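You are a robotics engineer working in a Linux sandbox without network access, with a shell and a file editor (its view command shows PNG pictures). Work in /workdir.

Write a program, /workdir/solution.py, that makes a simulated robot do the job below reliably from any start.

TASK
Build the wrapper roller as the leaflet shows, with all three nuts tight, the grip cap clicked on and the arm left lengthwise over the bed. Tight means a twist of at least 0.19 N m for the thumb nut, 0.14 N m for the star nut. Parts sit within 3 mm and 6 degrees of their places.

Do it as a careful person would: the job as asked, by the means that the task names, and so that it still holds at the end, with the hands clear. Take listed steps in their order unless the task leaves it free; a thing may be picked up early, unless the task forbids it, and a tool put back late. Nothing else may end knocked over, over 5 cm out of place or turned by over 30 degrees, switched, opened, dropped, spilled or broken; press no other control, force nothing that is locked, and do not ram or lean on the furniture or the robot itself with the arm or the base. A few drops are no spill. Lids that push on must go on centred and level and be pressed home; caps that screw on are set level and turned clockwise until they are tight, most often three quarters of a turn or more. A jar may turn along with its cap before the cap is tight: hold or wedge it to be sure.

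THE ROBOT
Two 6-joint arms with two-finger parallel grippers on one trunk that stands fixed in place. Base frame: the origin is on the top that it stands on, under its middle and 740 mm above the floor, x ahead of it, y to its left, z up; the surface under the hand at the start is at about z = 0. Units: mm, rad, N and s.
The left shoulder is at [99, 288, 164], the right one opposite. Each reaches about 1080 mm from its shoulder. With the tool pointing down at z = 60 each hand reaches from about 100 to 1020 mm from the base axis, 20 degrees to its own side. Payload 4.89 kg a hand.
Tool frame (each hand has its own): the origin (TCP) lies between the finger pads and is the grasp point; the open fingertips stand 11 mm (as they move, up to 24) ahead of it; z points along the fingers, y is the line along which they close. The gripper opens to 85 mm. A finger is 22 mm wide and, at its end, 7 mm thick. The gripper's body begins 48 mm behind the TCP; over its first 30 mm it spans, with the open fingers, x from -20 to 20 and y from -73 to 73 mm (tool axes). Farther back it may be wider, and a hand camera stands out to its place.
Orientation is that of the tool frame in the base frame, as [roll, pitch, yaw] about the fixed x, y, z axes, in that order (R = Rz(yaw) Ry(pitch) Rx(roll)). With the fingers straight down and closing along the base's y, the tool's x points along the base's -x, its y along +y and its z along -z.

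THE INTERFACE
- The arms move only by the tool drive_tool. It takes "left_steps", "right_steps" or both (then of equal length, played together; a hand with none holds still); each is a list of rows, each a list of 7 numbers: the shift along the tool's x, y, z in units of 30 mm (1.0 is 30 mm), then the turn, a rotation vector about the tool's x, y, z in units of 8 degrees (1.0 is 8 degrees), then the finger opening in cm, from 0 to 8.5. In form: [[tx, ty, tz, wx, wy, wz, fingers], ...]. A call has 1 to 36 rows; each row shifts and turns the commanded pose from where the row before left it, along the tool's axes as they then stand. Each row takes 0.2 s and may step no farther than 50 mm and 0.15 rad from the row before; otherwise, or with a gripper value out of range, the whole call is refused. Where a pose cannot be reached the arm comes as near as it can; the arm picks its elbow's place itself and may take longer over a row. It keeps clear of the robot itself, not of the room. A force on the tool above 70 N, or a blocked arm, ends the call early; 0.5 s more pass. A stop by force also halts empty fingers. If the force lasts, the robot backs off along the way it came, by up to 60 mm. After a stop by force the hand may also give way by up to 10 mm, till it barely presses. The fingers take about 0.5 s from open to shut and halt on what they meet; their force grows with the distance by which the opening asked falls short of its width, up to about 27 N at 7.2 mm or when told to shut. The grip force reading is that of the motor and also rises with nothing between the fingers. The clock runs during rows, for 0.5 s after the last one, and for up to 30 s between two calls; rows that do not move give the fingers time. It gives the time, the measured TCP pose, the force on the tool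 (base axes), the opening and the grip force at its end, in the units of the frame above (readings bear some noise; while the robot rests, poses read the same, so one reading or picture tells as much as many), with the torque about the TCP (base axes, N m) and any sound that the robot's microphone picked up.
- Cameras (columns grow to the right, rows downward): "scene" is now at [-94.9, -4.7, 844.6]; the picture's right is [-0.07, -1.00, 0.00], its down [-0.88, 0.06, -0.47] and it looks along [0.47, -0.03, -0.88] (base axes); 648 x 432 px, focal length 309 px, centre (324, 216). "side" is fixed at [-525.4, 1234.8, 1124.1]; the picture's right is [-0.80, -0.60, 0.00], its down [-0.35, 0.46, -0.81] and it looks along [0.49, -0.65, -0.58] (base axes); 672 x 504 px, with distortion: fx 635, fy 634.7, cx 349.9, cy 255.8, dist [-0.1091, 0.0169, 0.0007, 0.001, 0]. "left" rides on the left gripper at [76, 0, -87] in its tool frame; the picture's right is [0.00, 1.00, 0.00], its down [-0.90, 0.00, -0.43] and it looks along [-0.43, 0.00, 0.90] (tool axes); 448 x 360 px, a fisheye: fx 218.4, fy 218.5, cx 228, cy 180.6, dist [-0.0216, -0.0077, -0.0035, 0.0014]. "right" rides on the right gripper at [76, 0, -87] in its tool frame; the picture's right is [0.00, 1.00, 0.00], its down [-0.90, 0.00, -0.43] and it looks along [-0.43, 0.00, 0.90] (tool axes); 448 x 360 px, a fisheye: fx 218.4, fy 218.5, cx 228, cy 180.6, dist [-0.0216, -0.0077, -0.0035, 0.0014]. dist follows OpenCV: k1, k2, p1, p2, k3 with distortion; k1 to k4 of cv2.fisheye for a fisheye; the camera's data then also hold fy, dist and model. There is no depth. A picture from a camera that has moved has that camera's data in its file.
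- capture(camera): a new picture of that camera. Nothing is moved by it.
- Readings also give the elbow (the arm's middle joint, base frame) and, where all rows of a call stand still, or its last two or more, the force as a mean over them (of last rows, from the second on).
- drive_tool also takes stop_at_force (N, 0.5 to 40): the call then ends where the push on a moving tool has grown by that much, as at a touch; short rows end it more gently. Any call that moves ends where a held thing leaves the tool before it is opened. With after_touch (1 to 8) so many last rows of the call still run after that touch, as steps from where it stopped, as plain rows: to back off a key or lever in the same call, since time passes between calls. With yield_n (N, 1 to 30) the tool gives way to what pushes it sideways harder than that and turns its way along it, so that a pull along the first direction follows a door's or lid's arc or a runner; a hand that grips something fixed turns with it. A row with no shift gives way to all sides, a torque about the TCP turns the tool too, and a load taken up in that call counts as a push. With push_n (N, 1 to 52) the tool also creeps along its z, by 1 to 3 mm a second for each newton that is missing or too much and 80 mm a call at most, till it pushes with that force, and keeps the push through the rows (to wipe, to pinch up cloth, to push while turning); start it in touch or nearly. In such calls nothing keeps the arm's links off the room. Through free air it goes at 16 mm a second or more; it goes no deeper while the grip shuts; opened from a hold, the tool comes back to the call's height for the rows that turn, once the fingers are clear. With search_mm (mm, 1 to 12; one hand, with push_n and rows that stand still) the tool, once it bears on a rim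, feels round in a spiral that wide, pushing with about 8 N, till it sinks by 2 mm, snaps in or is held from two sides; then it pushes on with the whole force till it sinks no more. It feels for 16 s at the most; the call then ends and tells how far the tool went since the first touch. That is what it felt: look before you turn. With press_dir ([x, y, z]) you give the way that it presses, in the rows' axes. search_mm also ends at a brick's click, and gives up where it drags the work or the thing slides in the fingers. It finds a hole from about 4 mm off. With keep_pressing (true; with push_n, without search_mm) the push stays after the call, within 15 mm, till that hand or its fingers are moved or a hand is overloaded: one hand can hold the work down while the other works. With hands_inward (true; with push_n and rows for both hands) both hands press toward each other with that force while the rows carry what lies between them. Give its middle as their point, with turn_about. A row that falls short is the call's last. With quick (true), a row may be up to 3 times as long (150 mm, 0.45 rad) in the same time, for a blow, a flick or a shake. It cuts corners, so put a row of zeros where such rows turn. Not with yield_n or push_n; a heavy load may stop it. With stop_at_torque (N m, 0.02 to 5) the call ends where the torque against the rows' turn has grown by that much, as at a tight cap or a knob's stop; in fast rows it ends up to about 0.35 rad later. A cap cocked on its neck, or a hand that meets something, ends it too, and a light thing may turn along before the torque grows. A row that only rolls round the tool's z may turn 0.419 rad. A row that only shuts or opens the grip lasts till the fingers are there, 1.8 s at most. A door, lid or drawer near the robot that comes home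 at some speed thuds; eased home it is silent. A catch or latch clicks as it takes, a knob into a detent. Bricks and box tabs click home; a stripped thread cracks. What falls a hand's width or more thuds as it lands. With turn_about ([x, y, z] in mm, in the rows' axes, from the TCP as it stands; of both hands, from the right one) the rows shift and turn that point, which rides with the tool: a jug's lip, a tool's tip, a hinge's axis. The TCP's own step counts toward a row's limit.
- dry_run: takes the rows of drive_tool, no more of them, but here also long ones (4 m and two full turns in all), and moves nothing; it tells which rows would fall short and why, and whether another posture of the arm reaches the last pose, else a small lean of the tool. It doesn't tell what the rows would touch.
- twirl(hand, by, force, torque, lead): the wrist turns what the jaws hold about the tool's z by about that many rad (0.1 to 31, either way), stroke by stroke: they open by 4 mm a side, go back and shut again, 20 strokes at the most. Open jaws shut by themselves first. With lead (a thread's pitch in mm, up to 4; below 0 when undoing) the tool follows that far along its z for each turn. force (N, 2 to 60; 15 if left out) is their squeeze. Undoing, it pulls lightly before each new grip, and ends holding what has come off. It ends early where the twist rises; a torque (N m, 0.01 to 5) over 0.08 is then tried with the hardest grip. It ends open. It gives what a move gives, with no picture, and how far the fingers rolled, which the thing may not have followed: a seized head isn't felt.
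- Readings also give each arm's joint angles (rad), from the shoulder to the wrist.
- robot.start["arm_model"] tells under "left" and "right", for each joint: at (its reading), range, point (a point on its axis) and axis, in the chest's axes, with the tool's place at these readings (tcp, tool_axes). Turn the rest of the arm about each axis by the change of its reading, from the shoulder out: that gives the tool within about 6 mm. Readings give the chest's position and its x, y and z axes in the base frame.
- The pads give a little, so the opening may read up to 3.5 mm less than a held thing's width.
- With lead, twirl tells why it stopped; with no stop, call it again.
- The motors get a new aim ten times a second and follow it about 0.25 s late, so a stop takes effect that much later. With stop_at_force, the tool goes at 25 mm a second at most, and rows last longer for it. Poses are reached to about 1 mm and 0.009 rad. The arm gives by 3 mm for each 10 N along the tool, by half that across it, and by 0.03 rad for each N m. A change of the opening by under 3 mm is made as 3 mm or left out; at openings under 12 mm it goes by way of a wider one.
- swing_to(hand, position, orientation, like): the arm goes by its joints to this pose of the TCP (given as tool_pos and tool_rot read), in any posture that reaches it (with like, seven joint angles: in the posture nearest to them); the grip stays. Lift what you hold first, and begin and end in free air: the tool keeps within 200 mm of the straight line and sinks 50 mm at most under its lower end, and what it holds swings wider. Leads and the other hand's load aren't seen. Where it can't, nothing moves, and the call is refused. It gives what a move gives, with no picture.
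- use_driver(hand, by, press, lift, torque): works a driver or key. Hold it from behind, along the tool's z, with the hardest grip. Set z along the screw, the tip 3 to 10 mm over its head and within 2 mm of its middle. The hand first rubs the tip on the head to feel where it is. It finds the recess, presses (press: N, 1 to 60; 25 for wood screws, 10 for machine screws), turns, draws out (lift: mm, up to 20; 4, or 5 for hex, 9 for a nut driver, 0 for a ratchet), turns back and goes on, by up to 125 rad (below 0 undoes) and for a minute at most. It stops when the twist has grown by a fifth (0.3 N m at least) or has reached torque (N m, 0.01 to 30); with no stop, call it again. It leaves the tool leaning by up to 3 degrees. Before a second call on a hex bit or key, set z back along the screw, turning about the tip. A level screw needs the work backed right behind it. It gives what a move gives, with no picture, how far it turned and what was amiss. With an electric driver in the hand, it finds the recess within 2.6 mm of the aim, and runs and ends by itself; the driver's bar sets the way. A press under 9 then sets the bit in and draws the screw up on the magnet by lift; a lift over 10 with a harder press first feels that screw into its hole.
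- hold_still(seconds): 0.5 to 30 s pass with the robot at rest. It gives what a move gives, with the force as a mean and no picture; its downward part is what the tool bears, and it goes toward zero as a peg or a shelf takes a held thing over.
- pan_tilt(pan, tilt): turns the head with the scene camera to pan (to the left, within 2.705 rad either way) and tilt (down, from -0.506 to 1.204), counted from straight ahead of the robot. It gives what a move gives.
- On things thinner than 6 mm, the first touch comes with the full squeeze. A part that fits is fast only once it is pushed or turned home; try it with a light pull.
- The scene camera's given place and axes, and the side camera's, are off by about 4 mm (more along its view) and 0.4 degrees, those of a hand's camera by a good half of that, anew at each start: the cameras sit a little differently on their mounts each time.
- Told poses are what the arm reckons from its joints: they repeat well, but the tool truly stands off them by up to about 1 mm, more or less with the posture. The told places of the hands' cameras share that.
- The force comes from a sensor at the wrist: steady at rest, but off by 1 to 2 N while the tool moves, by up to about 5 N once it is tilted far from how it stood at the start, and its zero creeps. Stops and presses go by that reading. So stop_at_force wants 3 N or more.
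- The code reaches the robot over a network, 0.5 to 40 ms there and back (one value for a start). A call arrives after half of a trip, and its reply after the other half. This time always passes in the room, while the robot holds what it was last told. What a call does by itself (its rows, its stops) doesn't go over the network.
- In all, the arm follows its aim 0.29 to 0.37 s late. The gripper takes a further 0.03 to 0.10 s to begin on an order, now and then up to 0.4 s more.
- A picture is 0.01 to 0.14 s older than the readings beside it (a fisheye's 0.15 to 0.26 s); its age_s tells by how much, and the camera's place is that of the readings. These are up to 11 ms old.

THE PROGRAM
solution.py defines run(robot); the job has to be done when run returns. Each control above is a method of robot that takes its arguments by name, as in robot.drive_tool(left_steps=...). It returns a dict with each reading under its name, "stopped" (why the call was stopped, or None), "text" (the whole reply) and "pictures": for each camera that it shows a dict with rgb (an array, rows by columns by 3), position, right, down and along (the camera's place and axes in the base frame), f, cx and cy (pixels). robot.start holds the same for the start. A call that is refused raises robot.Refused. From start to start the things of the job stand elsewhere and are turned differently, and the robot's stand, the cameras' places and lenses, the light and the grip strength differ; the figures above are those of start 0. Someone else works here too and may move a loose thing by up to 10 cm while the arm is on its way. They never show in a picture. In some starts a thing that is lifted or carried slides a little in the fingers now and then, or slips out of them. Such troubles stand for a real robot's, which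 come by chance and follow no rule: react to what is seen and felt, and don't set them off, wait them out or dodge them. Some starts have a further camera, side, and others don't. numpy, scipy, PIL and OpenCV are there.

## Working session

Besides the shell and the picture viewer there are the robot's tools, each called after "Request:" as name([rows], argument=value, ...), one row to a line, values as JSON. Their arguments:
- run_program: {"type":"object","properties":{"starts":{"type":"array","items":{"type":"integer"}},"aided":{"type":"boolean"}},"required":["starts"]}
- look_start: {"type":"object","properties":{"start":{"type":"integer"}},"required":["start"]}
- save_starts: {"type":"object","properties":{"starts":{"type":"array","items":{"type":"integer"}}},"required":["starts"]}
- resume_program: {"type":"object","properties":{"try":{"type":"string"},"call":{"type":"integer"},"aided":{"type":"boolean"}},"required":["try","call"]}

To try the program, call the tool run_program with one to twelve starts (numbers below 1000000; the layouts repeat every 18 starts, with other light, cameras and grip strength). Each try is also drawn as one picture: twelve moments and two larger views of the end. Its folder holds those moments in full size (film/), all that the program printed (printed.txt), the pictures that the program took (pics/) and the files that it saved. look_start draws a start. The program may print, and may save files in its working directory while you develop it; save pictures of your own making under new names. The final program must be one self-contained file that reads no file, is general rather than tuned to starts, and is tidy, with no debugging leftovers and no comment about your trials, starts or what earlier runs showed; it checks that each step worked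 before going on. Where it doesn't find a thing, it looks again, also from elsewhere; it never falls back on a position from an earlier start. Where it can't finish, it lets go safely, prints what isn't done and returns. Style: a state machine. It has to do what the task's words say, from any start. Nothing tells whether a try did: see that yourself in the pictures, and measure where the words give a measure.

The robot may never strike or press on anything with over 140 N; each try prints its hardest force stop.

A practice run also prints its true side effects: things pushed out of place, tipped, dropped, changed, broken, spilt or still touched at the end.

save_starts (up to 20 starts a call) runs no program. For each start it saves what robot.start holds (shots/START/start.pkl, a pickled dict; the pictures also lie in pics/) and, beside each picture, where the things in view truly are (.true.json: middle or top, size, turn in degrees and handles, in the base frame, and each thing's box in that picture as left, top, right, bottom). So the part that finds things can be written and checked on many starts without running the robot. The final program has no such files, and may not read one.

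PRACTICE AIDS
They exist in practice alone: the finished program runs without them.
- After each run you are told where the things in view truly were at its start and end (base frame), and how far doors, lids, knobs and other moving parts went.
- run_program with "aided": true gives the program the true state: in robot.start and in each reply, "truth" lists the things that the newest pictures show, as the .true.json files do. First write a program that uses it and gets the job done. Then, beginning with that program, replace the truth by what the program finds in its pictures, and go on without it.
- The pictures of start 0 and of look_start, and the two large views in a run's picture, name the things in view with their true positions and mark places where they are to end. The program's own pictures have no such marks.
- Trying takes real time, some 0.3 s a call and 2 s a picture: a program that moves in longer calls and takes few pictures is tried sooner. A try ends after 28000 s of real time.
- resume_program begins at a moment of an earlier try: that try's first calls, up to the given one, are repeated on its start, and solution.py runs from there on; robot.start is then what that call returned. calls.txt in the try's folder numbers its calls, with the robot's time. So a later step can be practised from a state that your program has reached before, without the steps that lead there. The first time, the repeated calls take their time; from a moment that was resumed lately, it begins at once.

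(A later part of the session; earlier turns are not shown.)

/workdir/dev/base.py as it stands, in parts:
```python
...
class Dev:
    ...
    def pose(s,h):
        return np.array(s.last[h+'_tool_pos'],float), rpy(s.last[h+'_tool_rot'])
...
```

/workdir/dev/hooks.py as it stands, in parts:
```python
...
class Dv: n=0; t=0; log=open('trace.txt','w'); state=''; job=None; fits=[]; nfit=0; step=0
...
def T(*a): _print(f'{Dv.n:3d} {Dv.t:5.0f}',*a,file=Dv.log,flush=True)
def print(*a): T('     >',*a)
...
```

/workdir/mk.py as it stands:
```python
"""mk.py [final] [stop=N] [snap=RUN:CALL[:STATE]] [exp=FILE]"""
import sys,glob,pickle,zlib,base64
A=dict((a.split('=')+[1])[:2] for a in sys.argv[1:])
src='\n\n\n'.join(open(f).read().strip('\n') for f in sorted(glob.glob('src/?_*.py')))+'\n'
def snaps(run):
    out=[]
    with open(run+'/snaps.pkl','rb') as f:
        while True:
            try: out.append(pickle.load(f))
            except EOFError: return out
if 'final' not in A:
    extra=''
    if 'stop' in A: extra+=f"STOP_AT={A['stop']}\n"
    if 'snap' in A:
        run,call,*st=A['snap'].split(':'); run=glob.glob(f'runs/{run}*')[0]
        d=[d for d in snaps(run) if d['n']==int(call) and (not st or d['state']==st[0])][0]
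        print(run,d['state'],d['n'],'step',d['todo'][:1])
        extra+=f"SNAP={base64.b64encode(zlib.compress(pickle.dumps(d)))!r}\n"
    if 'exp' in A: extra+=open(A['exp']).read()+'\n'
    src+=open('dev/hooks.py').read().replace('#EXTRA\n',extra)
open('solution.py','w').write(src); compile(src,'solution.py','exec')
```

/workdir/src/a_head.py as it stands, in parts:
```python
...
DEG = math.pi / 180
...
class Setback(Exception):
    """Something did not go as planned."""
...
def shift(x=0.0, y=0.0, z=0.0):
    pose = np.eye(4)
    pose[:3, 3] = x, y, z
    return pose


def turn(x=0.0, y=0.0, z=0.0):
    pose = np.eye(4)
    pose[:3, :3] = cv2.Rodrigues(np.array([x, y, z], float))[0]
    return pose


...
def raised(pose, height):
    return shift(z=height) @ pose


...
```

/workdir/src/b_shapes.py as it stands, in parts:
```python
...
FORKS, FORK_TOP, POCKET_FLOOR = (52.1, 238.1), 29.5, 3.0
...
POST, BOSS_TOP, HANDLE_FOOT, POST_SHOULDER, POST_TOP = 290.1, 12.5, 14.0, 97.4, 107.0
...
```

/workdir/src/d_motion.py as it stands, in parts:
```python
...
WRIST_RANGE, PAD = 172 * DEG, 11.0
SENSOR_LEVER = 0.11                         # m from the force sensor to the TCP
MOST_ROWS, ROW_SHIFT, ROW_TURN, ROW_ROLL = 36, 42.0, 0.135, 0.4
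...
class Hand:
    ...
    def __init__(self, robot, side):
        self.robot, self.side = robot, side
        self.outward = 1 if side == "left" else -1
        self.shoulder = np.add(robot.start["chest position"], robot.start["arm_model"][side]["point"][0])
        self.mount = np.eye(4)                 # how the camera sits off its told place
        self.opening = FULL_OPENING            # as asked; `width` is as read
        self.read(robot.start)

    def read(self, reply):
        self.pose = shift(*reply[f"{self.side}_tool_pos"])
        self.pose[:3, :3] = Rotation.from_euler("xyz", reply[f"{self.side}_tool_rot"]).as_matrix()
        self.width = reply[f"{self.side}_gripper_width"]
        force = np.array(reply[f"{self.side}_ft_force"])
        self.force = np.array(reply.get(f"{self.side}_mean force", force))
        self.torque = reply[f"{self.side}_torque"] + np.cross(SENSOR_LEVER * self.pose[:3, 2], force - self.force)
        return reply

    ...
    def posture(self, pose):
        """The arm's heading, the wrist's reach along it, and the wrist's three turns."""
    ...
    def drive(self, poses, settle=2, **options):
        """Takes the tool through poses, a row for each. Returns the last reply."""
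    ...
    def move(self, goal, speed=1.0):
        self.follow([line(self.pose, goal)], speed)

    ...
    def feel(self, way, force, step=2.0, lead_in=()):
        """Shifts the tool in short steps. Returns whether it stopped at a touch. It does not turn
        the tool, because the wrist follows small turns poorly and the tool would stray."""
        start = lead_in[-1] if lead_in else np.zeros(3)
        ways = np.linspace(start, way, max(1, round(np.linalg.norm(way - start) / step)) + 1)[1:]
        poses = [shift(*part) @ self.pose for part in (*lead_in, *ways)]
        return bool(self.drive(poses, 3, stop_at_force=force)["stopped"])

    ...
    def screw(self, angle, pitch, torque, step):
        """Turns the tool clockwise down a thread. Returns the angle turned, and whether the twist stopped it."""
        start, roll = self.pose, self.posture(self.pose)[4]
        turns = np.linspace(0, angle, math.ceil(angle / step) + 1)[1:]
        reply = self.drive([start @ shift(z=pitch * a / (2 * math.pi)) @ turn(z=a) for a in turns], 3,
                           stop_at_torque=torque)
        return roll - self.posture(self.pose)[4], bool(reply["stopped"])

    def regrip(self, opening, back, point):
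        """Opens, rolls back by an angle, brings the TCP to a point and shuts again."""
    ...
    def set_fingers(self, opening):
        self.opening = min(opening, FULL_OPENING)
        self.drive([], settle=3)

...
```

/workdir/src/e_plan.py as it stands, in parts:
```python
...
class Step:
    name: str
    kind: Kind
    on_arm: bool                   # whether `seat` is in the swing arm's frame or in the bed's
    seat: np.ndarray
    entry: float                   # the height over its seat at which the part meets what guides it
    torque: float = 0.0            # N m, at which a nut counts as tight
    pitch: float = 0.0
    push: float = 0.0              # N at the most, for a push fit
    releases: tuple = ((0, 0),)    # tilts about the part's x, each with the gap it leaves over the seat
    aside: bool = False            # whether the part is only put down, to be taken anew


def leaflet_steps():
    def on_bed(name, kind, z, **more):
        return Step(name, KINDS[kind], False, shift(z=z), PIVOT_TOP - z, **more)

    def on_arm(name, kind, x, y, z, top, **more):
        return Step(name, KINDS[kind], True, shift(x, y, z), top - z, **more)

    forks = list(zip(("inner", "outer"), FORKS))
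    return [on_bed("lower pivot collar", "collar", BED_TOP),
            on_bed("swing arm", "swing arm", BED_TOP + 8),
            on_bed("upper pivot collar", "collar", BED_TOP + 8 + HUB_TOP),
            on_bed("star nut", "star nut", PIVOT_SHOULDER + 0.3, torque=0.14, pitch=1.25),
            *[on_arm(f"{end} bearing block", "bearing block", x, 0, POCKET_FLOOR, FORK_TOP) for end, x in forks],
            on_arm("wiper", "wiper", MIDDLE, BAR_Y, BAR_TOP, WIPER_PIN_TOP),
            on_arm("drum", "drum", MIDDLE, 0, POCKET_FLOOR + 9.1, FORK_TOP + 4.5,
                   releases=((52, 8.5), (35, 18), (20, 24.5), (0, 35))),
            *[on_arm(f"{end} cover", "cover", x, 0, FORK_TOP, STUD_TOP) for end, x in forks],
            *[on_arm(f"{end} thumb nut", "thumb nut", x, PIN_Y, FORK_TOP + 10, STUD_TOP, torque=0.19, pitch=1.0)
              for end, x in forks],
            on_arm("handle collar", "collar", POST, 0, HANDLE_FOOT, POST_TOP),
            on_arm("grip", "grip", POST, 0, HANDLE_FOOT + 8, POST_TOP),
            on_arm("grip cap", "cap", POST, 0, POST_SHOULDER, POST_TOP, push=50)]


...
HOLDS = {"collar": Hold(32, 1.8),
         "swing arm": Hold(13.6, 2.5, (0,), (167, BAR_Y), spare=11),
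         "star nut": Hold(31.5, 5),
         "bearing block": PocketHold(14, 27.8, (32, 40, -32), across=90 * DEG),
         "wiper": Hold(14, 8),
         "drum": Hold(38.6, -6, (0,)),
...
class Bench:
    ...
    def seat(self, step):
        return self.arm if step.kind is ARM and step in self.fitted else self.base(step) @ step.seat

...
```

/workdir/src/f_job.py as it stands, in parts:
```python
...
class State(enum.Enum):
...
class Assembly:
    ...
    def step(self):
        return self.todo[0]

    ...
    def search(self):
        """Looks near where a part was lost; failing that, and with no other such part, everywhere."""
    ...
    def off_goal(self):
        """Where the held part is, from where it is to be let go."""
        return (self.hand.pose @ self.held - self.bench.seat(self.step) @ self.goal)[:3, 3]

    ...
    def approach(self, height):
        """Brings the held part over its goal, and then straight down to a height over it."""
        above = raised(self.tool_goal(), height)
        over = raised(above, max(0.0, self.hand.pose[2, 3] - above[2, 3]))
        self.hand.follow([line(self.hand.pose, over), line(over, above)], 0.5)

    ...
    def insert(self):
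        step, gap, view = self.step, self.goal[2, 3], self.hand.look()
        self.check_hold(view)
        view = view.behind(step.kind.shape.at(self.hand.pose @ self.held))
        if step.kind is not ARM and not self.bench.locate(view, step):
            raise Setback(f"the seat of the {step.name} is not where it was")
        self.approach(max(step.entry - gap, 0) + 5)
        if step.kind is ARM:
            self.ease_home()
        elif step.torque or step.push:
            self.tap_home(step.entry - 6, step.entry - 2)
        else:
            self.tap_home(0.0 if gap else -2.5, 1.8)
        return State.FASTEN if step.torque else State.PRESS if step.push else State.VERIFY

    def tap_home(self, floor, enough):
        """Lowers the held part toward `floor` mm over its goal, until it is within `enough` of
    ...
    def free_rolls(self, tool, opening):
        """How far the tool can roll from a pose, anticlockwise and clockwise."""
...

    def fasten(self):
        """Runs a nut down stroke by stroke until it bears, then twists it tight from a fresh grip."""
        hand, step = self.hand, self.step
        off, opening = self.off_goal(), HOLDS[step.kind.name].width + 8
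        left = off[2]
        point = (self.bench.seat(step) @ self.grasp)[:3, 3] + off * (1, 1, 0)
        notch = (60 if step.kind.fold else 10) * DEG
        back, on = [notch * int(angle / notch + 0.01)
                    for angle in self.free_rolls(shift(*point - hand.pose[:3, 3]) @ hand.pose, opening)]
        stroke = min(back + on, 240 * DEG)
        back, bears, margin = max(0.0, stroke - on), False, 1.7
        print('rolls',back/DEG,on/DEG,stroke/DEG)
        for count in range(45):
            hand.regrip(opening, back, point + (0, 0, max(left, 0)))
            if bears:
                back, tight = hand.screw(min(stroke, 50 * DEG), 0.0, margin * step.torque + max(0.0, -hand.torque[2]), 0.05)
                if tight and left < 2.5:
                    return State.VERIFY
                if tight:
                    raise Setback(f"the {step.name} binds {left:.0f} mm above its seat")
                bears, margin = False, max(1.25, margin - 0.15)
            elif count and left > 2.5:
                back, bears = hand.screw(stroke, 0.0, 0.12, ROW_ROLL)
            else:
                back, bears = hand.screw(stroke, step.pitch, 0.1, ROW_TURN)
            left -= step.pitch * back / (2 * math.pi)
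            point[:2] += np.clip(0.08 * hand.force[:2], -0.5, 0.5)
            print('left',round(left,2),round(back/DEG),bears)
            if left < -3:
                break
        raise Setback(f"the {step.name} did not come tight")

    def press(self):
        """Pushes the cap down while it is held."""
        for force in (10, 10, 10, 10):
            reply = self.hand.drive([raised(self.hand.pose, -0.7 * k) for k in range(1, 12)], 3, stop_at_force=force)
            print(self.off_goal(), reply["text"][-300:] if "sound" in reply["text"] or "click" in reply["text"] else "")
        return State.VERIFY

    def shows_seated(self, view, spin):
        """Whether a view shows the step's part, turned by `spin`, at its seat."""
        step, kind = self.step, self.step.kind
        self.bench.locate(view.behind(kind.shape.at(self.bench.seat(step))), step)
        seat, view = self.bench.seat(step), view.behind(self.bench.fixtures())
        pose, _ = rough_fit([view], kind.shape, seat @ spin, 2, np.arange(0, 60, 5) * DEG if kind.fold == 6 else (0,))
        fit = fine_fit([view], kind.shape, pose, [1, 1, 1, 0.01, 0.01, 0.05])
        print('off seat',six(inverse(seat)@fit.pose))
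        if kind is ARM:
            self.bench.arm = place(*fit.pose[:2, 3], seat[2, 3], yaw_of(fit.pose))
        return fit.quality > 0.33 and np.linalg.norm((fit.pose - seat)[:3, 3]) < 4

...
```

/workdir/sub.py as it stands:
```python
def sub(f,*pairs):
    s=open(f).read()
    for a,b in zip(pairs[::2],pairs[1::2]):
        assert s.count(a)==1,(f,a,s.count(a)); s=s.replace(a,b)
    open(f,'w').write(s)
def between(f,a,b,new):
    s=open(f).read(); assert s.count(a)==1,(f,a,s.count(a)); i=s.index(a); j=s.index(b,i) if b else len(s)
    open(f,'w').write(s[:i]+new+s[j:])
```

```bash
cd /workdir && python3 - <<'E'
exec(open('sub.py').read())
between('src/f_job.py',"    def press(self):","    def shows_seated",'''    def press(self):
        """The pads would slide on the cap, so the shut fingertips push it until it snaps."""
        hand = self.hand
        hand.set_fingers(hand.width + 8)
        hand.move(raised(hand.pose, 16), 0.3)
        hand.set_fingers(0)
        for force in (25, 40):
            if not hand.heard:
                hand.feel(np.array([0, 0, -25]), force, 1.5)
        if not hand.heard:
            hand.drive([raised(hand.pose, -share * self.step.push / STIFFNESS) for share in np.r_[1:11, 9:-1:-2] / 10])
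        if not hand.heard:
            raise Setback(f"the {self.step.name} did not click")
        return State.VERIFY

''')
sub('src/f_job.py',"        self.approach(max(step.entry - gap, 0) + 5)\n","        self.approach(max(step.entry - gap, 0) + 5)\n        self.hand.heard = False\n")
sub('src/d_motion.py',"        self.read(robot.start)\n","        self.heard = False                     # whether something has snapped home\n        self.read(robot.start)\n",
"        self.width = reply[","        self.heard |= any(word in str(reply.get(\"heard\")) for word in (\"snap\", \"click\"))\n        self.width = reply[",
"SENSOR_LEVER = 0.11 ","STIFFNESS = 3.2                             # N for each mm that the arm gives along the tool\nSENSOR_LEVER = 0.11 ")
sub('src/e_plan.py',"POST, 0, POST_SHOULDER, POST_TOP, push=50","POST, 0, POST_SHOULDER + 1, POST_TOP, push=52")
E
cat > dev/x1.py <<'E'
def experiment(job,state):
    Dv.state='FASTEN'; h=job.hand
    def turnit(ang,tq,step=0.03):
        r0=h.posture(h.pose)[4]; start=h.pose
        h.drive([start@turn(z=a) for a in np.linspace(0,ang,int(abs(ang)/step)+1)[1:]],3,stop_at_torque=tq)
        T('turned',round((r0-h.posture(h.pose)[4])/DEG,1))
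    p=h.pose[:3,3].copy()
    h.regrip(34,0.3,p); turnit(-0.4,0.17)
    h.regrip(34,0.0,p); turnit(0.8,0.3)
    h.regrip(34,0.2,p); turnit(0.8,0.4)
    h.regrip(34,0.3,p); turnit(0.8,0.5)
    h.regrip(34,0.3,p); turnit(0.8,0.6)
E
python3 mk.py snap=026:353:VERIFY exp=dev/x1.py
```

```text
runs/026_start0 VERIFY 353 step [10]
```

Request:
resume_program(try="026_start0", call=353)

```text
start 0: the program ran to its end; ended at 858 s after 15 calls; force stops 0; side effects: sr nut0 is still touched; picture: runs/028_start0/film.png
truly, at the start (base frame, mm): roller bed middle [408.0, 29.0, 30.0], turned -86.0 degrees; swing arm middle [216.0, 24.0, 61.0], turned -92.0 degrees; brass collar middle [325.0, 274.0, 4.0], turned -171.0 degrees; brass collar middle [490.0, 347.0, 4.0], turned -50.0 degrees; brass collar middle [417.0, 461.0, 4.0], turned 170.0 degrees; bearing block middle [261.0, 300.0, 13.0], turned -173.0 degrees; bearing cover middle [317.0, 399.0, 5.0], turned 28.0 degrees; bearing block middle [549.0, 383.0, 13.0], turned -52.0 degrees; bearing cover middle [256.0, 466.0, 5.0], turned -112.0 degrees; dough wiper middle [289.0, -455.0, 13.0], turned -11.0 degrees; steel drum middle [471.0, -303.0, 27.0], turned 15.0 degrees; wooden grip middle [426.0, 394.0, 38.0], turned 149.0 degrees; thumb nut middle [251.0, -265.0, 8.0], turned 74.0 degrees; thumb nut middle [378.0, -307.0, 8.0], turned 61.0 degrees; star nut middle [183.0, -291.0, 9.0], turned -158.0 degrees; grip cap middle [235.0, 394.0, 8.0], turned 74.0 degrees
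truly, at the end (base frame, mm): roller bed middle [408.0, 29.0, 30.0], turned -86.0 degrees; swing arm middle [406.0, 38.0, 68.0], turned -87.0 degrees; brass collar middle [397.0, 183.0, 44.0], turned 175.0 degrees; brass collar middle [397.0, 183.0, 14.0], turned -46.0 degrees; brass collar middle [417.0, 461.0, 4.0], turned 170.0 degrees; bearing cover middle [400.0, 132.0, 53.0], turned -87.0 degrees; bearing block middle [399.0, 132.0, 34.0], turned -87.0 degrees; bearing cover middle [408.0, -54.0, 53.0], turned 93.0 degrees; dough wiper middle [434.0, 40.0, 45.0], turned 93.0 degrees; steel drum middle [404.0, 40.0, 30.0], turned 2.0 degrees; wooden grip middle [426.0, 394.0, 38.0], turned 149.0 degrees; thumb nut middle [421.0, 133.0, 65.0], turned 151.0 degrees; thumb nut middle [378.0, -307.0, 8.0], turned 61.0 degrees; star nut middle [397.0, 183.0, 57.0], turned -49.0 degrees; grip cap middle [235.0, 394.0, 8.0], turned 74.0 degrees; leaflet middle [629.0, 39.0, 133.0], turned -89.0 degrees
calls 368 time 857.9 todo 5
```

```bash
cd /workdir && cat runs/028_start0/trace.txt | cut -c1-200
```

```text
354   820    l drive 4  [424.6, 134.7, 86.9] F [-0.41, 0.18, 0.1] M [-0.05, -0.09, 0.0] w 34.0  
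355   822    l drive 6  [424.6, 134.8, 87.0] F [-0.59, 0.38, 0.13] M [-0.08, -0.14, 0.0] w 25.6  
356   823    l drive 16 {'torque': 0.17} [424.5, 134.7, 87.0] F [-0.5, -0.1, 0.1] M [0.0, -0.05, 0.0] w 25.6 row 2: the torque grew by the amount asked [cmd=meas] 
356   823 turned -0.2
357   824    l drive 3  [424.5, 134.7, 87.0] F [-0.23, 0.11, 0.31] M [0.01, -0.03, 0.0] w 34.8  
358   826    l drive 6  [424.5, 134.7, 87.1] F [-0.31, 0.12, 0.4] M [-0.02, -0.05, -0.01] w 25.6  
359   828    l drive 29 {'torque': 0.3} [424.5, 134.8, 87.1] F [0.0, 0.4, 0.5] M [-0.03, -0.01, -0.2] w 24.8 row 6: the torque grew by the amount asked [cmd=meas] 
359   828 turned 8.1
360   829    l drive 4  [424.6, 134.8, 87.0] F [-0.37, -0.03, -0.09] M [0.03, -0.06, 0.0] w 34.0  
361   831    l drive 6  [424.6, 134.8, 87.1] F [-0.16, -0.07, 0.29] M [0.01, -0.06, -0.01] w 26.0  
362   835    l drive 29 {'torque': 0.4} [424.6, 134.8, 87.2] F [-0.4, -0.4, 0.4] M [0.04, -0.02, -0.2] w 24.8 row 12: the torque grew by the amount asked [cmd=meas] 
362   835 turned 17.6
363   837    l drive 4  [424.7, 134.8, 87.1] F [-0.1, -0.53, -0.01] M [0.1, -0.02, 0.01] w 34.0  
364   839    l drive 6  [424.7, 134.8, 87.2] F [-0.11, -0.67, 0.12] M [0.11, -0.01, -0.01] w 26.4  
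365   847    l drive 29 {'torque': 0.5} [424.9, 134.3, 87.1] F [-0.45, -0.49, 0.28] M [0.0, -0.08, 0.15] w 26.4  
365   847 turned 45.4
366   848    l drive 4  [424.8, 134.3, 86.9] F [-0.45, 0.38, 0.19] M [-0.09, -0.12, -0.01] w 33.6  
367   850    l drive 6  [424.2, 135.0, 87.2] F [-0.06, -0.22, 0.39] M [-0.12, -0.08, 0.06] w 25.6  
368   858    l drive 29 {'torque': 0.6} [424.4, 132.7, 87.6] F [-0.61, -9.23, -0.02] M [-0.13, -0.17, 0.22] w 25.2  
368   858 turned 45.8
```

```bash
cd /workdir && python3 - <<'E'
exec(open('sub.py').read())
between('src/f_job.py',"    def fasten(self):","    def press(self):",'''    def fasten(self):
        """Runs a nut down stroke by stroke until it bears, then twists it tight, twice, from fresh grips."""
        hand, step = self.hand, self.step
        off, opening = self.off_goal(), HOLDS[step.kind.name].width + 8
        left = off[2]
        point = (self.bench.seat(step) @ self.grasp)[:3, 3] + off * (1, 1, 0)
        notch = (60 if step.kind.fold else 10) * DEG
        back, on = [notch * int(angle / notch + 0.01)
                    for angle in self.free_rolls(shift(*point - hand.pose[:3, 3]) @ hand.pose, opening)]
        stroke = min(back + on, 240 * DEG)
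        back, stops, margin = max(0.0, stroke - on), 0, 1.7
        for count in range(45):
            hand.regrip(opening, back, point + (0, 0, max(left, 0)))
            if stops:
                torque = margin * step.torque + max(0.0, -hand.torque[2])
                back, stopped = hand.screw(min(stroke, 55 * DEG), 0.0, torque, 0.03)
                margin = margin if stopped else max(1.3, margin - 0.15)
            elif count and left > 2.5:
                back, stopped = hand.screw(stroke, 0.0, 0.12, ROW_ROLL)
            else:
                back, stopped = hand.screw(stroke, step.pitch, 0.1, ROW_TURN)
            stops = stops + 1 if stopped else 0
            left -= step.pitch * back / (2 * math.pi)
            point[:2] += np.clip(0.08 * hand.force[:2], -0.5, 0.5)
            print('left',round(left,2),round(back/DEG),stops)
            if stops == 3 and left < 3:
                return State.VERIFY
            if stops == 3 or left < -4:
                break
        raise Setback(f"the {step.name} did not come tight at its seat")

''')
sub('src/f_job.py',"self.tap_home(0.0 if gap else -2.5, 1.8)","self.tap_home(0.0 if gap else -2.5, step.leeway)")
sub('src/e_plan.py',"    torque: float = 0.0 ","    leeway: float = 3.5            # a touch at most this high over the seat is taken for the seat\n    torque: float = 0.0 ",
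"x, 0, POCKET_FLOOR, FORK_TOP) for end, x in forks]","x, 0, POCKET_FLOOR, FORK_TOP, leeway=1.8)\n              for end, x in forks]")
E
cat > summ.py <<'E'
import sys,glob,re
for run in sorted(d for a in sys.argv[1:] for d in glob.glob(f'runs/{a}*')):
    try: L=open(run+'/trace.txt').read().split('\n')
    except Exception: print(run,'no trace'); continue
    print('##',run[5:],open(run+'/printed.txt').read().strip()[-400:])
    step='';taps={};low=[]
    for l in L:
        if '=====' in l: step=l.split('=====')[1].split()[0]
        if '!!' in l or 'heard' in l or 'left the tool' in l or 'LIMIT' in l or 'Not done' in l: print('   s'+step,re.sub(r'\s+',' ',re.sub(r' F \[.*?\] M \[.*?\]','',l))[:150])
        if 'TOUCH' in l: taps[step]=taps.get(step,0)+1
        m=re.search(r'fit (\d+) (\w+) q=([\d.]+)',l)
        if m and float(m[3])<0.45: low.append(f's{step}:{m[2][:6]}#{m[1]}={m[3]}')
    print('   taps',{k:v for k,v in taps.items() if v>3},'low',' '.join(low)[:400])
E
python3 mk.py
```

```text
(no output)
```

Request:
run_program(starts=[19,20,21,22,23,24])

```text
start 19: the program ran to its end; ended at 1269 s after 556 calls; force stops 0; side effects: none; picture: runs/029_start19/film.png
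truly, at the start (base frame, mm): roller bed middle [365.0, -122.0, 30.0], turned -86.0 degrees; swing arm middle [213.0, -161.0, 61.0], turned -90.0 degrees; brass collar middle [416.0, 218.0, 4.0], turned -31.0 degrees; brass collar middle [243.0, 164.0, 4.0], turned -163.0 degrees; brass collar middle [417.0, 150.0, 4.0], turned 119.0 degrees; bearing block middle [364.0, 170.0, 13.0], turned 127.0 degrees; bearing cover middle [481.0, 148.0, 5.0], turned 19.0 degrees; bearing block middle [82.0, 19.0, 13.0], turned 110.0 degrees; bearing cover middle [263.0, 237.0, 5.0], turned -119.0 degrees; dough wiper middle [120.0, -95.0, 13.0], turned 105.0 degrees; steel drum middle [493.0, -490.0, 27.0], turned 12.0 degrees; wooden grip middle [322.0, 348.0, 38.0], turned -172.0 degrees; thumb nut middle [286.0, -419.0, 8.0], turned 130.0 degrees; thumb nut middle [253.0, -512.0, 8.0], turned -113.0 degrees; star nut middle [313.0, -603.0, 9.0], turned 83.0 degrees; grip cap middle [143.0, 198.0, 8.0], turned 159.0 degrees
truly, at the end (base frame, mm): roller bed middle [365.0, -122.0, 30.0], turned -86.0 degrees; swing arm middle [368.0, -112.0, 68.0], turned -85.0 degrees; brass collar middle [353.0, 33.0, 14.0], turned -64.0 degrees; brass collar middle [377.0, -255.0, 36.0], turned 82.0 degrees; brass collar middle [353.0, 33.0, 44.0], turned 77.0 degrees; bearing block middle [373.0, -204.0, 34.0], turned 95.0 degrees; bearing cover middle [373.0, -204.0, 53.0], turned 95.0 degrees; bearing block middle [358.0, -19.0, 34.0], turned 95.0 degrees; bearing cover middle [357.0, -19.0, 53.0], turned 95.0 degrees; dough wiper middle [395.0, -109.0, 45.0], turned 95.0 degrees; steel drum middle [365.0, -110.0, 30.0], turned 5.0 degrees; wooden grip middle [376.0, -256.0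, 78.0], turned 119.0 degrees; thumb nut middle [394.0, -202.0, 66.0], turned -131.0 degrees; thumb nut middle [379.0, -17.0, 65.0], turned 29.0 degrees; star nut middle [353.0, 33.0, 57.0], turned -122.0 degrees; grip cap middle [376.0, -256.0, 124.0], turned 82.0 degrees
calls 556 time 1269.3 todo 0

start 20: the program ran to its end; ended at 541 s after 250 calls; force stops 0; side effects: none; picture: runs/029_start20/film.png
truly, at the start (base frame, mm): roller bed middle [419.0, 27.0, 30.0], turned 87.0 degrees; swing arm middle [257.0, 104.0, 61.0], turned -94.0 degrees; brass collar middle [135.0, 288.0, 4.0], turned -68.0 degrees; brass collar middle [644.0, 293.0, 4.0], turned -80.0 degrees; brass collar middle [386.0, 288.0, 4.0], turned -95.0 degrees; bearing block middle [467.0, 282.0, 13.0], turned 82.0 degrees; bearing cover middle [512.0, 361.0, 5.0], turned -171.0 degrees; bearing block middle [252.0, 335.0, 13.0], turned 168.0 degrees; bearing cover middle [445.0, 489.0, 5.0], turned 84.0 degrees; dough wiper middle [225.0, -419.0, 13.0], turned 148.0 degrees; steel drum middle [546.0, -289.0, 27.0], turned -32.0 degrees; wooden grip middle [399.0, 364.0, 38.0], turned 95.0 degrees; thumb nut middle [426.0, -280.0, 8.0], turned -4.0 degrees; thumb nut middle [345.0, -306.0, 8.0], turned -73.0 degrees; star nut middle [375.0, -416.0, 9.0], turned 167.0 degrees; grip cap middle [195.0, 407.0, 8.0], turned 144.0 degrees
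truly, at the end (base frame, mm): roller bed middle [419.0, 27.0, 30.0], turned 86.0 degrees; swing arm middle [415.0, 19.0, 68.0], turned 87.0 degrees; brass collar middle [410.0, -127.0, 44.0], turned -101.0 degrees; brass collar middle [644.0, 293.0, 4.0], turned -80.0 degrees; brass collar middle [410.0, -127.0, 14.0], turned 171.0 degrees; bearing block middle [422.0, 111.0, 35.0], turned -92.0 degrees; bearing cover middle [512.0, 361.0, 5.0], turned -171.0 degrees; bearing block middle [412.0, -75.0, 34.0], turned -93.0 degrees; bearing cover middle [445.0, 489.0, 5.0], turned 84.0 degrees; dough wiper middle [225.0, -419.0, 13.0], turned 148.0 degrees; steel drum middle [546.0, -289.0, 27.0], turned -32.0 degrees; wooden grip middle [399.0, 364.0, 38.0], turned 95.0 degrees; thumb nut middle [426.0, -280.0, 8.0], turned -4.0 degrees; thumb nut middle [345.0, -306.0, 8.0], turned -73.0 degrees; star nut middle [410.0, -127.0, 57.0], turned -70.0 degrees; grip cap middle [195.0, 407.0, 8.0], turned 144.0 degrees
calls 250 time 541.1 todo 10

start 21: the program ran to its end; ended at 1134 s after 483 calls; force stops 0; side effects: none; picture: runs/029_start21/film.png
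truly, at the start (base frame, mm): roller bed middle [402.0, -65.0, 30.0], turned -93.0 degrees; swing arm middle [254.0, -30.0, 61.0], turned -91.0 degrees; brass collar middle [189.0, 295.0, 4.0], turned 80.0 degrees; brass collar middle [523.0, 245.0, 4.0], turned 6.0 degrees; brass collar middle [464.0, 196.0, 4.0], turned -76.0 degrees; bearing block middle [358.0, 198.0, 13.0], turned -156.0 degrees; bearing cover middle [317.0, 245.0, 5.0], turned -72.0 degrees; bearing block middle [396.0, 272.0, 13.0], turned 62.0 degrees; bearing cover middle [129.0, 210.0, 5.0], turned 114.0 degrees; dough wiper middle [304.0, -468.0, 13.0], turned 114.0 degrees; steel drum middle [489.0, -396.0, 27.0], turned -17.0 degrees; wooden grip middle [500.0, 305.0, 38.0], turned 39.0 degrees; thumb nut middle [327.0, -298.0, 8.0], turned 20.0 degrees; thumb nut middle [321.0, -357.0, 8.0], turned 107.0 degrees; star nut middle [371.0, -440.0, 9.0], turned 89.0 degrees; grip cap middle [241.0, 397.0, 8.0], turned 179.0 degrees
truly, at the end (base frame, mm): roller bed middle [402.0, -65.0, 30.0], turned -93.0 degrees; swing arm middle [406.0, -56.0, 68.0], turned -93.0 degrees; brass collar middle [410.0, 90.0, 44.0], turned 64.0 degrees; brass collar middle [396.0, -200.0, 36.0], turned 17.0 degrees; brass collar middle [411.0, 90.0, 14.0], turned -100.0 degrees; bearing block middle [408.0, 38.0, 34.0], turned -93.0 degrees; bearing cover middle [408.0, 37.0, 53.0], turned -92.0 degrees; bearing block middle [399.0, -148.0, 34.0], turned 87.0 degrees; bearing cover middle [399.0, -148.0, 53.0], turned 87.0 degrees; dough wiper middle [433.0, -57.0, 45.0], turned -93.0 degrees; steel drum middle [404.0, -56.0, 30.0], turned -3.0 degrees; wooden grip middle [395.0, -200.0, 78.0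], turned -9.0 degrees; thumb nut middle [429.0, 37.0, 65.0], turned 82.0 degrees; thumb nut middle [420.0, -149.0, 66.0], turned 174.0 degrees; star nut middle [410.0, 90.0, 57.0], turned 178.0 degrees; grip cap middle [396.0, -200.0, 124.0], turned 116.0 degrees
calls 483 time 1133.8 todo 0

start 22: the program ran to its end; ended at 633 s after 488 calls; force stops 0; side effects: none; picture: runs/029_start22/film.png
truly, at the start (base frame, mm): roller bed middle [365.0, 76.0, 30.0], turned -92.0 degrees; swing arm middle [169.0, 100.0, 61.0], turned -96.0 degrees; brass collar middle [333.0, 571.0, 4.0], turned -61.0 degrees; brass collar middle [342.0, 482.0, 4.0], turned 109.0 degrees; brass collar middle [199.0, 303.0, 4.0], turned 168.0 degrees; bearing block middle [422.0, 313.0, 13.0], turned -28.0 degrees; bearing cover middle [569.0, 450.0, 5.0], turned 154.0 degrees; bearing block middle [404.0, 488.0, 13.0], turned 24.0 degrees; bearing cover middle [274.0, 552.0, 5.0], turned 160.0 degrees; dough wiper middle [117.0, -234.0, 13.0], turned 104.0 degrees; steel drum middle [461.0, -244.0, 27.0], turned 11.0 degrees; wooden grip middle [318.0, 318.0, 38.0], turned 115.0 degrees; thumb nut middle [306.0, -152.0, 8.0], turned -121.0 degrees; thumb nut middle [366.0, -219.0, 8.0], turned 83.0 degrees; star nut middle [313.0, -394.0, 9.0], turned -111.0 degrees; grip cap middle [269.0, 388.0, 8.0], turned 5.0 degrees
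truly, at the end (base frame, mm): roller bed middle [365.0, 76.0, 30.0], turned -92.0 degrees; swing arm middle [169.0, 100.0, 61.0], turned -96.0 degrees; brass collar middle [333.0, 571.0, 4.0], turned -61.0 degrees; brass collar middle [342.0, 482.0, 4.0], turned 109.0 degrees; brass collar middle [199.0, 303.0, 4.0], turned 168.0 degrees; bearing block middle [422.0, 313.0, 13.0], turned -28.0 degrees; bearing cover middle [569.0, 450.0, 5.0], turned 154.0 degrees; bearing block middle [404.0, 488.0, 13.0], turned 24.0 degrees; bearing cover middle [274.0, 552.0, 5.0], turned 160.0 degrees; dough wiper middle [117.0, -234.0, 13.0], turned 104.0 degrees; steel drum middle [461.0, -244.0, 27.0], turned 11.0 degrees; wooden grip middle [318.0, 318.0, 38.0], turned 115.0 degrees; thumb nut middle [306.0, -152.0, 8.0], turned -121.0 degrees; thumb nut middle [366.0, -219.0, 8.0], turned 83.0 degrees; star nut middle [313.0, -394.0, 9.0], turned -111.0 degrees; grip cap middle [269.0, 388.0, 8.0], turned 5.0 degrees
calls 488 time 633.2 todo 15

start 23: the program ran to its end; ended at 1632 s after 881 calls; force stops 0; side effects: none; picture: runs/029_start23/film.png
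truly, at the start (base frame, mm): roller bed middle [411.0, -18.0, 30.0], turned -87.0 degrees; swing arm middle [263.0, -61.0, 61.0], turned -90.0 degrees; brass collar middle [435.0, 257.0, 4.0], turned -63.0 degrees; brass collar middle [595.0, 244.0, 4.0], turned 72.0 degrees; brass collar middle [599.0, 315.0, 4.0], turned 24.0 degrees; bearing block middle [193.0, -72.0, 13.0], turned -159.0 degrees; bearing cover middle [164.0, 107.0, 5.0], turned 120.0 degrees; bearing block middle [187.0, 165.0, 13.0], turned 90.0 degrees; bearing cover middle [341.0, 247.0, 5.0], turned -107.0 degrees; dough wiper middle [205.0, -328.0, 13.0], turned 92.0 degrees; steel drum middle [474.0, -423.0, 27.0], turned 15.0 degrees; wooden grip middle [403.0, 430.0, 38.0], turned -148.0 degrees; thumb nut middle [334.0, -302.0, 8.0], turned -62.0 degrees; thumb nut middle [408.0, -280.0, 8.0], turned 57.0 degrees; star nut middle [374.0, -424.0, 9.0], turned -36.0 degrees; grip cap middle [331.0, 372.0, 8.0], turned -90.0 degrees
truly, at the end (base frame, mm): roller bed middle [411.0, -18.0, 30.0], turned -87.0 degrees; swing arm middle [418.0, -8.0, 68.0], turned -86.0 degrees; brass collar middle [404.0, 137.0, 14.0], turned -97.0 degrees; brass collar middle [541.0, 193.0, 15.0], turned 64.0 degrees; brass collar middle [403.0, 137.0, 44.0], turned -4.0 degrees; bearing block middle [408.0, 86.0, 34.0], turned -86.0 degrees; bearing cover middle [422.0, -99.0, 53.0], turned 94.0 degrees; bearing block middle [422.0, -99.0, 34.0], turned 94.0 degrees; bearing cover middle [408.0, 86.0, 53.0], turned 95.0 degrees; dough wiper middle [445.0, -5.0, 45.0], turned 94.0 degrees; steel drum middle [416.0, -7.0, 30.0], turned 4.0 degrees; wooden grip middle [403.0, 430.0, 38.0], turned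 -148.0 degrees; thumb nut middle [430.0, 87.0, 65.0], turned 19.0 degrees; thumb nut middle [444.0, -98.0, 66.0], turned 131.0 degrees; star nut middle [404.0, 137.0, 57.0], turned 71.0 degrees; grip cap middle [331.0, 372.0, 8.0], turned -90.0 degrees
calls 881 time 1632.5 todo 3

start 24: the program ran to its end; ended at 594 s after 286 calls; force stops 0; side effects: none; picture: runs/029_start24/film.png
truly, at the start (base frame, mm): roller bed middle [365.0, -10.0, 30.0], turned -90.0 degrees; swing arm middle [211.0, 2.0, 61.0], turned -88.0 degrees; brass collar middle [243.0, 256.0, 4.0], turned -148.0 degrees; brass collar middle [527.0, 319.0, 4.0], turned 50.0 degrees; brass collar middle [315.0, 404.0, 4.0], turned 23.0 degrees; bearing block middle [135.0, -18.0, 13.0], turned -105.0 degrees; bearing cover middle [418.0, 301.0, 5.0], turned -143.0 degrees; bearing block middle [389.0, 238.0, 13.0], turned -76.0 degrees; bearing cover middle [583.0, 391.0, 5.0], turned -19.0 degrees; dough wiper middle [43.0, -133.0, 13.0], turned -37.0 degrees; steel drum middle [419.0, -356.0, 27.0], turned -3.0 degrees; wooden grip middle [256.0, 350.0, 38.0], turned 66.0 degrees; thumb nut middle [300.0, -270.0, 8.0], turned 1.0 degrees; thumb nut middle [351.0, -313.0, 8.0], turned -146.0 degrees; star nut middle [312.0, -438.0, 9.0], turned -33.0 degrees; grip cap middle [219.0, 195.0, 8.0], turned 70.0 degrees
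truly, at the end (base frame, mm): roller bed middle [365.0, -10.0, 30.0], turned -90.0 degrees; swing arm middle [369.0, -1.0, 68.0], turned -90.0 degrees; brass collar middle [365.0, 145.0, 14.0], turned -118.0 degrees; brass collar middle [365.0, 145.0, 44.0], turned 20.0 degrees; brass collar middle [315.0, 404.0, 4.0], turned 23.0 degrees; bearing block middle [366.0, -93.0, 34.0], turned -90.0 degrees; bearing cover middle [418.0, 301.0, 5.0], turned -143.0 degrees; bearing block middle [366.0, 93.0, 34.0], turned -90.0 degrees; bearing cover middle [583.0, 391.0, 5.0], turned -19.0 degrees; dough wiper middle [396.0, 0.0, 45.0], turned -90.0 degrees; steel drum middle [367.0, -1.0, 30.0], turned -180.0 degrees; wooden grip middle [256.0, 350.0, 38.0], turned 66.0 degrees; thumb nut middle [300.0, -270.0, 8.0], turned 1.0 degrees; thumb nut middle [351.0, -313.0, 8.0], turned -146.0 degrees; star nut middle [365.0, 145.0, 57.0], turned 64.0 degrees; grip cap middle [219.0, 195.0, 8.0], turned 70.0 degrees
calls 286 time 594.5 todo 7
```

```bash
cd /workdir; ls runs | tail -7; python3 summ.py 029 03
```

```text
028_start0
029_start19
029_start20
029_start21
029_start22
029_start23
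029_start24
## 029_start19 calls 556 time 1269.3 todo 0
   s9 267 570 !! Setback the cover is no longer where it was
   s9 278 584 !! Setback the cover is no longer where it was
   s14 532 1223 r drive 20 {'force': 25} [388.7, -255.7, 155.2] w 0.0 row 14: TOUCH {'heard': 'snap'}
   taps {'14': 5} low s5:pick#45=0.38 s10:pick#81=0.38 s11:pick#87=0.43
## 029_start20 calls 250 time 541.1 todo 10
   s6 231 513 !! Setback the right arm did not get there (None)
   s6 232 514 !! Setback the right arm did not get there (None)
   s6 234 516 !! Setback the right arm did not get there (None)
   s6 236 518 !! Setback the right arm did not get there (None)
   s6 238 520 !! Setback the right arm did not get there (None)
   s6 240 523 !! Setback the right arm did not get there (None)
   s6 242 525 !! Setback the right arm did not get there (None)
   s6 244 528 !! Setback the right arm did not get there (None)
   s6 246 530 !! Setback the right arm did not get there (None)
   s6 246 530 > Not done: wiper, drum, inner cover, outer cover, inner thumb nut, outer thumb nut, handle collar, grip, grip cap, swing arm along the bed
   taps {} low 
## 029_start21 calls 483 time 1133.8 todo 0
   s14 459 1090 r drive 20 {'force': 25} [400.3, -199.4, 155.2] w 0.0 row 12: TOUCH {'heard': 'snap'}
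   taps {'14': 8} low 
## 029_start22 calls 488 time 633.2 todo 15
   s  55 70 !! Setback too few places could be reached to calibrate a camera
   s 109 140 !! Setback too few places could be reached to calibrate a camera
   s 163 208 !! Setback too few places could be reached to calibrate a camera
   s 217 277 !! Setback too few places could be reached to calibrate a camera
   s 271 346 !! Setback too few places could be reached to calibrate a camera
   s 325 415 !! Setback too few places could be reached to calibrate a camera
   s 379 484 !! Setback too few places could be reached to calibrate a camera
   s 433 555 !! Setback too few places could be reached to calibrate a camera
   s 487 626 !! Setback too few places could be reached to calibrate a camera
   s 487 626 > Not done: lower pivot collar, swing arm, upper pivot collar, star nut, inner bearing block, outer bearing block, wiper, drum, inner cover, o
   taps {} low 
## 029_start23 calls 881 time 1632.5 todo 3
   s2 156 262 !! Setback the upper pivot collar stuck 4 mm above its seat
   s5 287 593 !! Setback the outer bearing block stuck 3 mm above its seat
   s12 529 1207 l drive 36 [517.6, 194.2, 128.9] w 0.0 row 10: the held thing left the tool [cmd=meas] 
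   s12 529 1207 !! Setback the left arm did not get there (stopped in row 10 (left hand): the held thing left the tool; the commanded pose is now the measure
   s12 529 1207 > CARRY: the left arm did not get there (stopped in row 10 (left hand): the held thing left the tool; the commanded pose is now the measured 
   s12 574 1258 !! Setback no collar is in sight
   s12 612 1302 !! Setback no collar is in sight
   s12 650 1346 !! Setback no collar is in sight
   s12 727 1449 !! Setback no collar is in sight
   s12 765 1493 !! Setback no collar is in sight
   s12 803 1538 !! Setback no collar is in sight
   s12 841 1582 !! Setback no collar is in sight
   s12 880 1628 !! Setback the bed and the leaflet were not found
   s12 880 1628 > Not done: handle collar, grip, grip cap, swing arm along the bed
   taps {'2': 27, '5': 27} low s4:check_#45=0.41
## 029_start24 calls 286 time 594.5 todo 7
   s7 246 524 !! Setback the drum is no longer where it was
   s8 270 575 !! Setback the right arm has no clear way
   s8 272 578 !! Setback the right arm did not get there (None)
   s8 274 580 !! Setback the right arm did not get there (None)
   s8 276 583 !! Setback the right arm did not get there (None)
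   s8 278 585 !! Setback the right arm did not get there (None)
   s8 280 588 !! Setback the right arm did not get there (None)
   s8 282 590 !! Setback the right arm did not get there (None)
   s8 284 592 !! Setback the right arm did not get there (None)
   s8 286 594 !! Setback the right arm did not get there (None)
   s8 286 594 > Not done: inner cover, outer cover, inner thumb nut, outer thumb nut, handle collar, grip, grip cap, swing arm along the bed
   s8 286 594 !! Setback the right arm has no clear way
   taps {'4': 4} low s4:pick#40=0.40 s5:check_#47=0.44 s7:pick#57=0.40 s7:pick#59=0.41
```

```bash
cd /workdir && t(){ awk -v a=$2 -v b=$3 '$1>=a && $1<=b' runs/$1/trace.txt | cut -c1-${4:-190}; }; t 029_start20 222 234; echo; t 029_start24 258 272; echo; t 029_start22 1 56 230
```

```text
222   494    fit 49 locate q=0.78 seen=0.91 d= [ 0.4  -0.24  0.   -0.    0.    0.13] at [ 409.52 -127.13   18.16] 86.8
222   494    fit 50 shows_seated q=0.75 seen=0.87 d= [-0.12 -0.67  0.3   0.09  0.01  0.31] at [422.05 110.76  21.45] -92.7
222   494      > off seat [   0.11    0.67    0.3     0.02   -0.14 -179.5 ]
222   494 ===== 6 wiper
224   499 PLAN right part [ 227.35 -420.8    -0.  ] grasp [ -2.54   0.    34.32   0.   -15.     0.  ] pick [ -45.59  181.28   14.62   -3.39 -167.25] goal [0. 0. 0. 0. 0. 0.] cpu 0.3
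224   499 PICK
225   506    r drive 29  [242.8, -430.6, 94.4] F [-0.71, 0.27, 0.68] M [-0.05, -0.14, -0.01] w 30.4  
226   506    fit 51 pick q=0.84 seen=1.00 d= [ 0.22 -0.26  0.    0.    0.    0.11] at [ 224.94 -419.31    0.  ] 147.7
227   507    r drive 5  [234.3, -425.6, 66.4] F [-0.59, 0.22, 0.29] M [-0.03, -0.09, -0.03] w 30.4  
228   510    r drive 10 {'force': 8} [227.6, -420.3, 34.6] F [-0.37, 0.05, 0.43] M [-0.01, -0.07, -0.01] w 30.4  
229   512    r drive 3  [227.6, -420.3, 34.7] F [-0.44, 0.3, 0.81] M [-0.05, -0.08, 0.0] w 14.0  
230   512    fit 52 pick q=0.73 seen=0.78 d= [0.21 0.25 0.   0.   0.   0.08] at [ 225.15 -419.06    0.  ] 147.8
231   513    r drive 8  [227.4, -420.1, 42.6] F [-0.6, 0.5, -1.0] M [-0.09, -0.07, -0.02] w 14.0  
231   513   !! Setback the right arm did not get there (None)
231   513      > PICK: the right arm did not get there (None)
231   513 RECOVER
231   513 CARRY
232   514   !! Setback the right arm did not get there (None)
232   514      > CARRY: the right arm did not get there (None)
232   514 RECOVER
233   515    r drive 4 {'force': 15} [227.4, -420.1, 43.2] F [-0.7, 0.47, -0.66] M [-0.1, -0.11, -0.01] w 14.0  
233   515 CARRY
234   516   !! Setback the right arm did not get there (None)
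234   516      > CARRY: the right arm did not get there (None)
234   516 RECOVER

258   545    r drive 5  [421.9, -355.5, 75.9] F [-0.34, -0.02, 1.15] M [0.04, -0.04, 0.01] w 55.2  
259   548    r drive 9 {'force': 8} [422.2, -355.6, 43.9] F [-0.15, -0.1, 1.05] M [0.06, 0.0, 0.02] w 55.2  
260   549    r drive 3  [422.2, -355.6, 43.8] F [-0.34, -0.34, 1.22] M [0.09, -0.09, 0.02] w 38.8  
261   549    fit 59 pick q=0.41 seen=0.76 d= [-0.47 -0.01 -0.    0.   -0.   -0.51] at [ 421.7 -355.6   27.3] -93.3
262   552    r drive 8  [422.1, -355.3, 103.8] F [-0.71, 0.68, -2.36] M [-0.07, -0.09, -0.01] w 38.8  
262   552 CARRY
264   564 INSERT
265   564    fit 60 check_hold q=0.55 seen=0.72 d= [-1.06  0.66 -0.    0.    0.   -0.07] at [322.07   0.79  83.25] 89.3
265   564    fit 61 locate q=0.54 seen=0.24 d= [ 0.54 -0.04  0.    0.   -0.   -0.07] at [360.48 145.45  18.42] -89.7
266   567    r drive 9  [348.0, -0.4, 67.3] F [0.05, 1.49, -3.0] M [-0.16, 0.09, -0.15] w 38.8  
267   571    r drive 14 {'force': 5} [349.0, -1.2, 49.7] F [2.35, 1.21, -2.23] M [-0.03, -0.07, -0.38] w 38.8  
267   571 VERIFY
268   572    r drive 3  [347.8, -1.5, 49.6] F [-1.24, 1.18, -0.8] M [-0.09, 0.1, -0.1] w 44.0  
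269   575    r drive 8  [271.7, -1.8, 109.1] F [0.62, 1.47, -0.54] M [-0.16, -0.01, -0.18] w 43.1  
270   575    fit 62 locate q=0.59 seen=0.46 d= [-0.23  0.16 -0.    0.   -0.    0.02] at [364.57 145.68  18.42] -89.7
270   575    fit 63 shows_seated q=0.80 seen=0.88 d= [ 0.05  0.1   0.3  -0.   -0.01 -0.01] at [365.32  -1.37  30.82] 90.1
270   575      > off seat [  1.95  -0.11   0.3    0.02  -0.   179.78]
270   575 ===== 8 inner cover
270   575   !! Setback the right arm has no clear way
270   575      > PLAN: the right arm has no clear way
270   575 RECOVER
271   576    r drive 3  [271.7, -1.8, 109.1] F [1.01, 1.74, -0.59] M [-0.19, 0.0, -0.22] w 49.3  
272   578    r drive 8  [223.5, -2.4, 147.0] F [0.4, 1.0, 0.1] M [-0.1, 0.0, -0.1] w 49.3  
272   578   !! Setback the right arm did not get there (None)
272   578      > RECOVER: the right arm did not get there (None)
272   578 RECOVER

 40    49 CALIBRATE
 44    63   dry right hand would fall short: row 4, 5, 6 (row 4: the arm would meet the other arm; short by 27.0 mm and 0.227 rad; no clear posture reaches the last pose from h
 45    63   dry right hand would fall short: row 4, 5, 6 (row 4: the arm would meet the other arm; short by 17.0 mm and 0.227 rad; no clear posture reaches the last pose from h
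 46    63   dry right hand would fall short: row 4, 5, 6 (row 4: the arm would meet the other arm; short by 10.0 mm and 0.14 rad; no clear posture reaches the last pose from he
 47    63   dry right hand would fall short: row 9, 10, 11 (row 9: the arm would meet the other arm; short by 8.0 mm and 0.105 rad; no clear posture reaches the last pose from 
 48    63   dry right hand would fall short: row 10, 11 (row 10: the arm would meet the other arm; short by 10.0 mm and 0.122 rad; no clear posture reaches the last pose from h
 49    63   dry right hand would fall short: row 9, 10, 11 (row 9: the arm would meet the other arm; short by 18.0 mm and 0.262 rad; no clear posture reaches the last pose from
 53    70   dry right hand would fall short: row 3, 4, 5, 6 (row 3: the arm would meet the other arm; short by 15.0 mm and 0.175 rad; no clear posture reaches the last pose fro
 54    70   dry right hand would fall short: row 3, 4, 5, 6 (row 3: the arm would meet the other arm; short by 8.0 mm and 0.175 rad; no clear posture reaches the last pose from
 55    70   dry right hand would fall short: row 3, 4, 5, 6 (row 3: the arm would meet the other arm; short by 8.0 mm and 0.122 rad; no clear posture reaches the last pose from
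 55    70   !! Setback too few places could be reached to calibrate a camera
 55    70      > CALIBRATE: too few places could be reached to calibrate a camera
 55    70 RECOVER
 55    70 SURVEY
```

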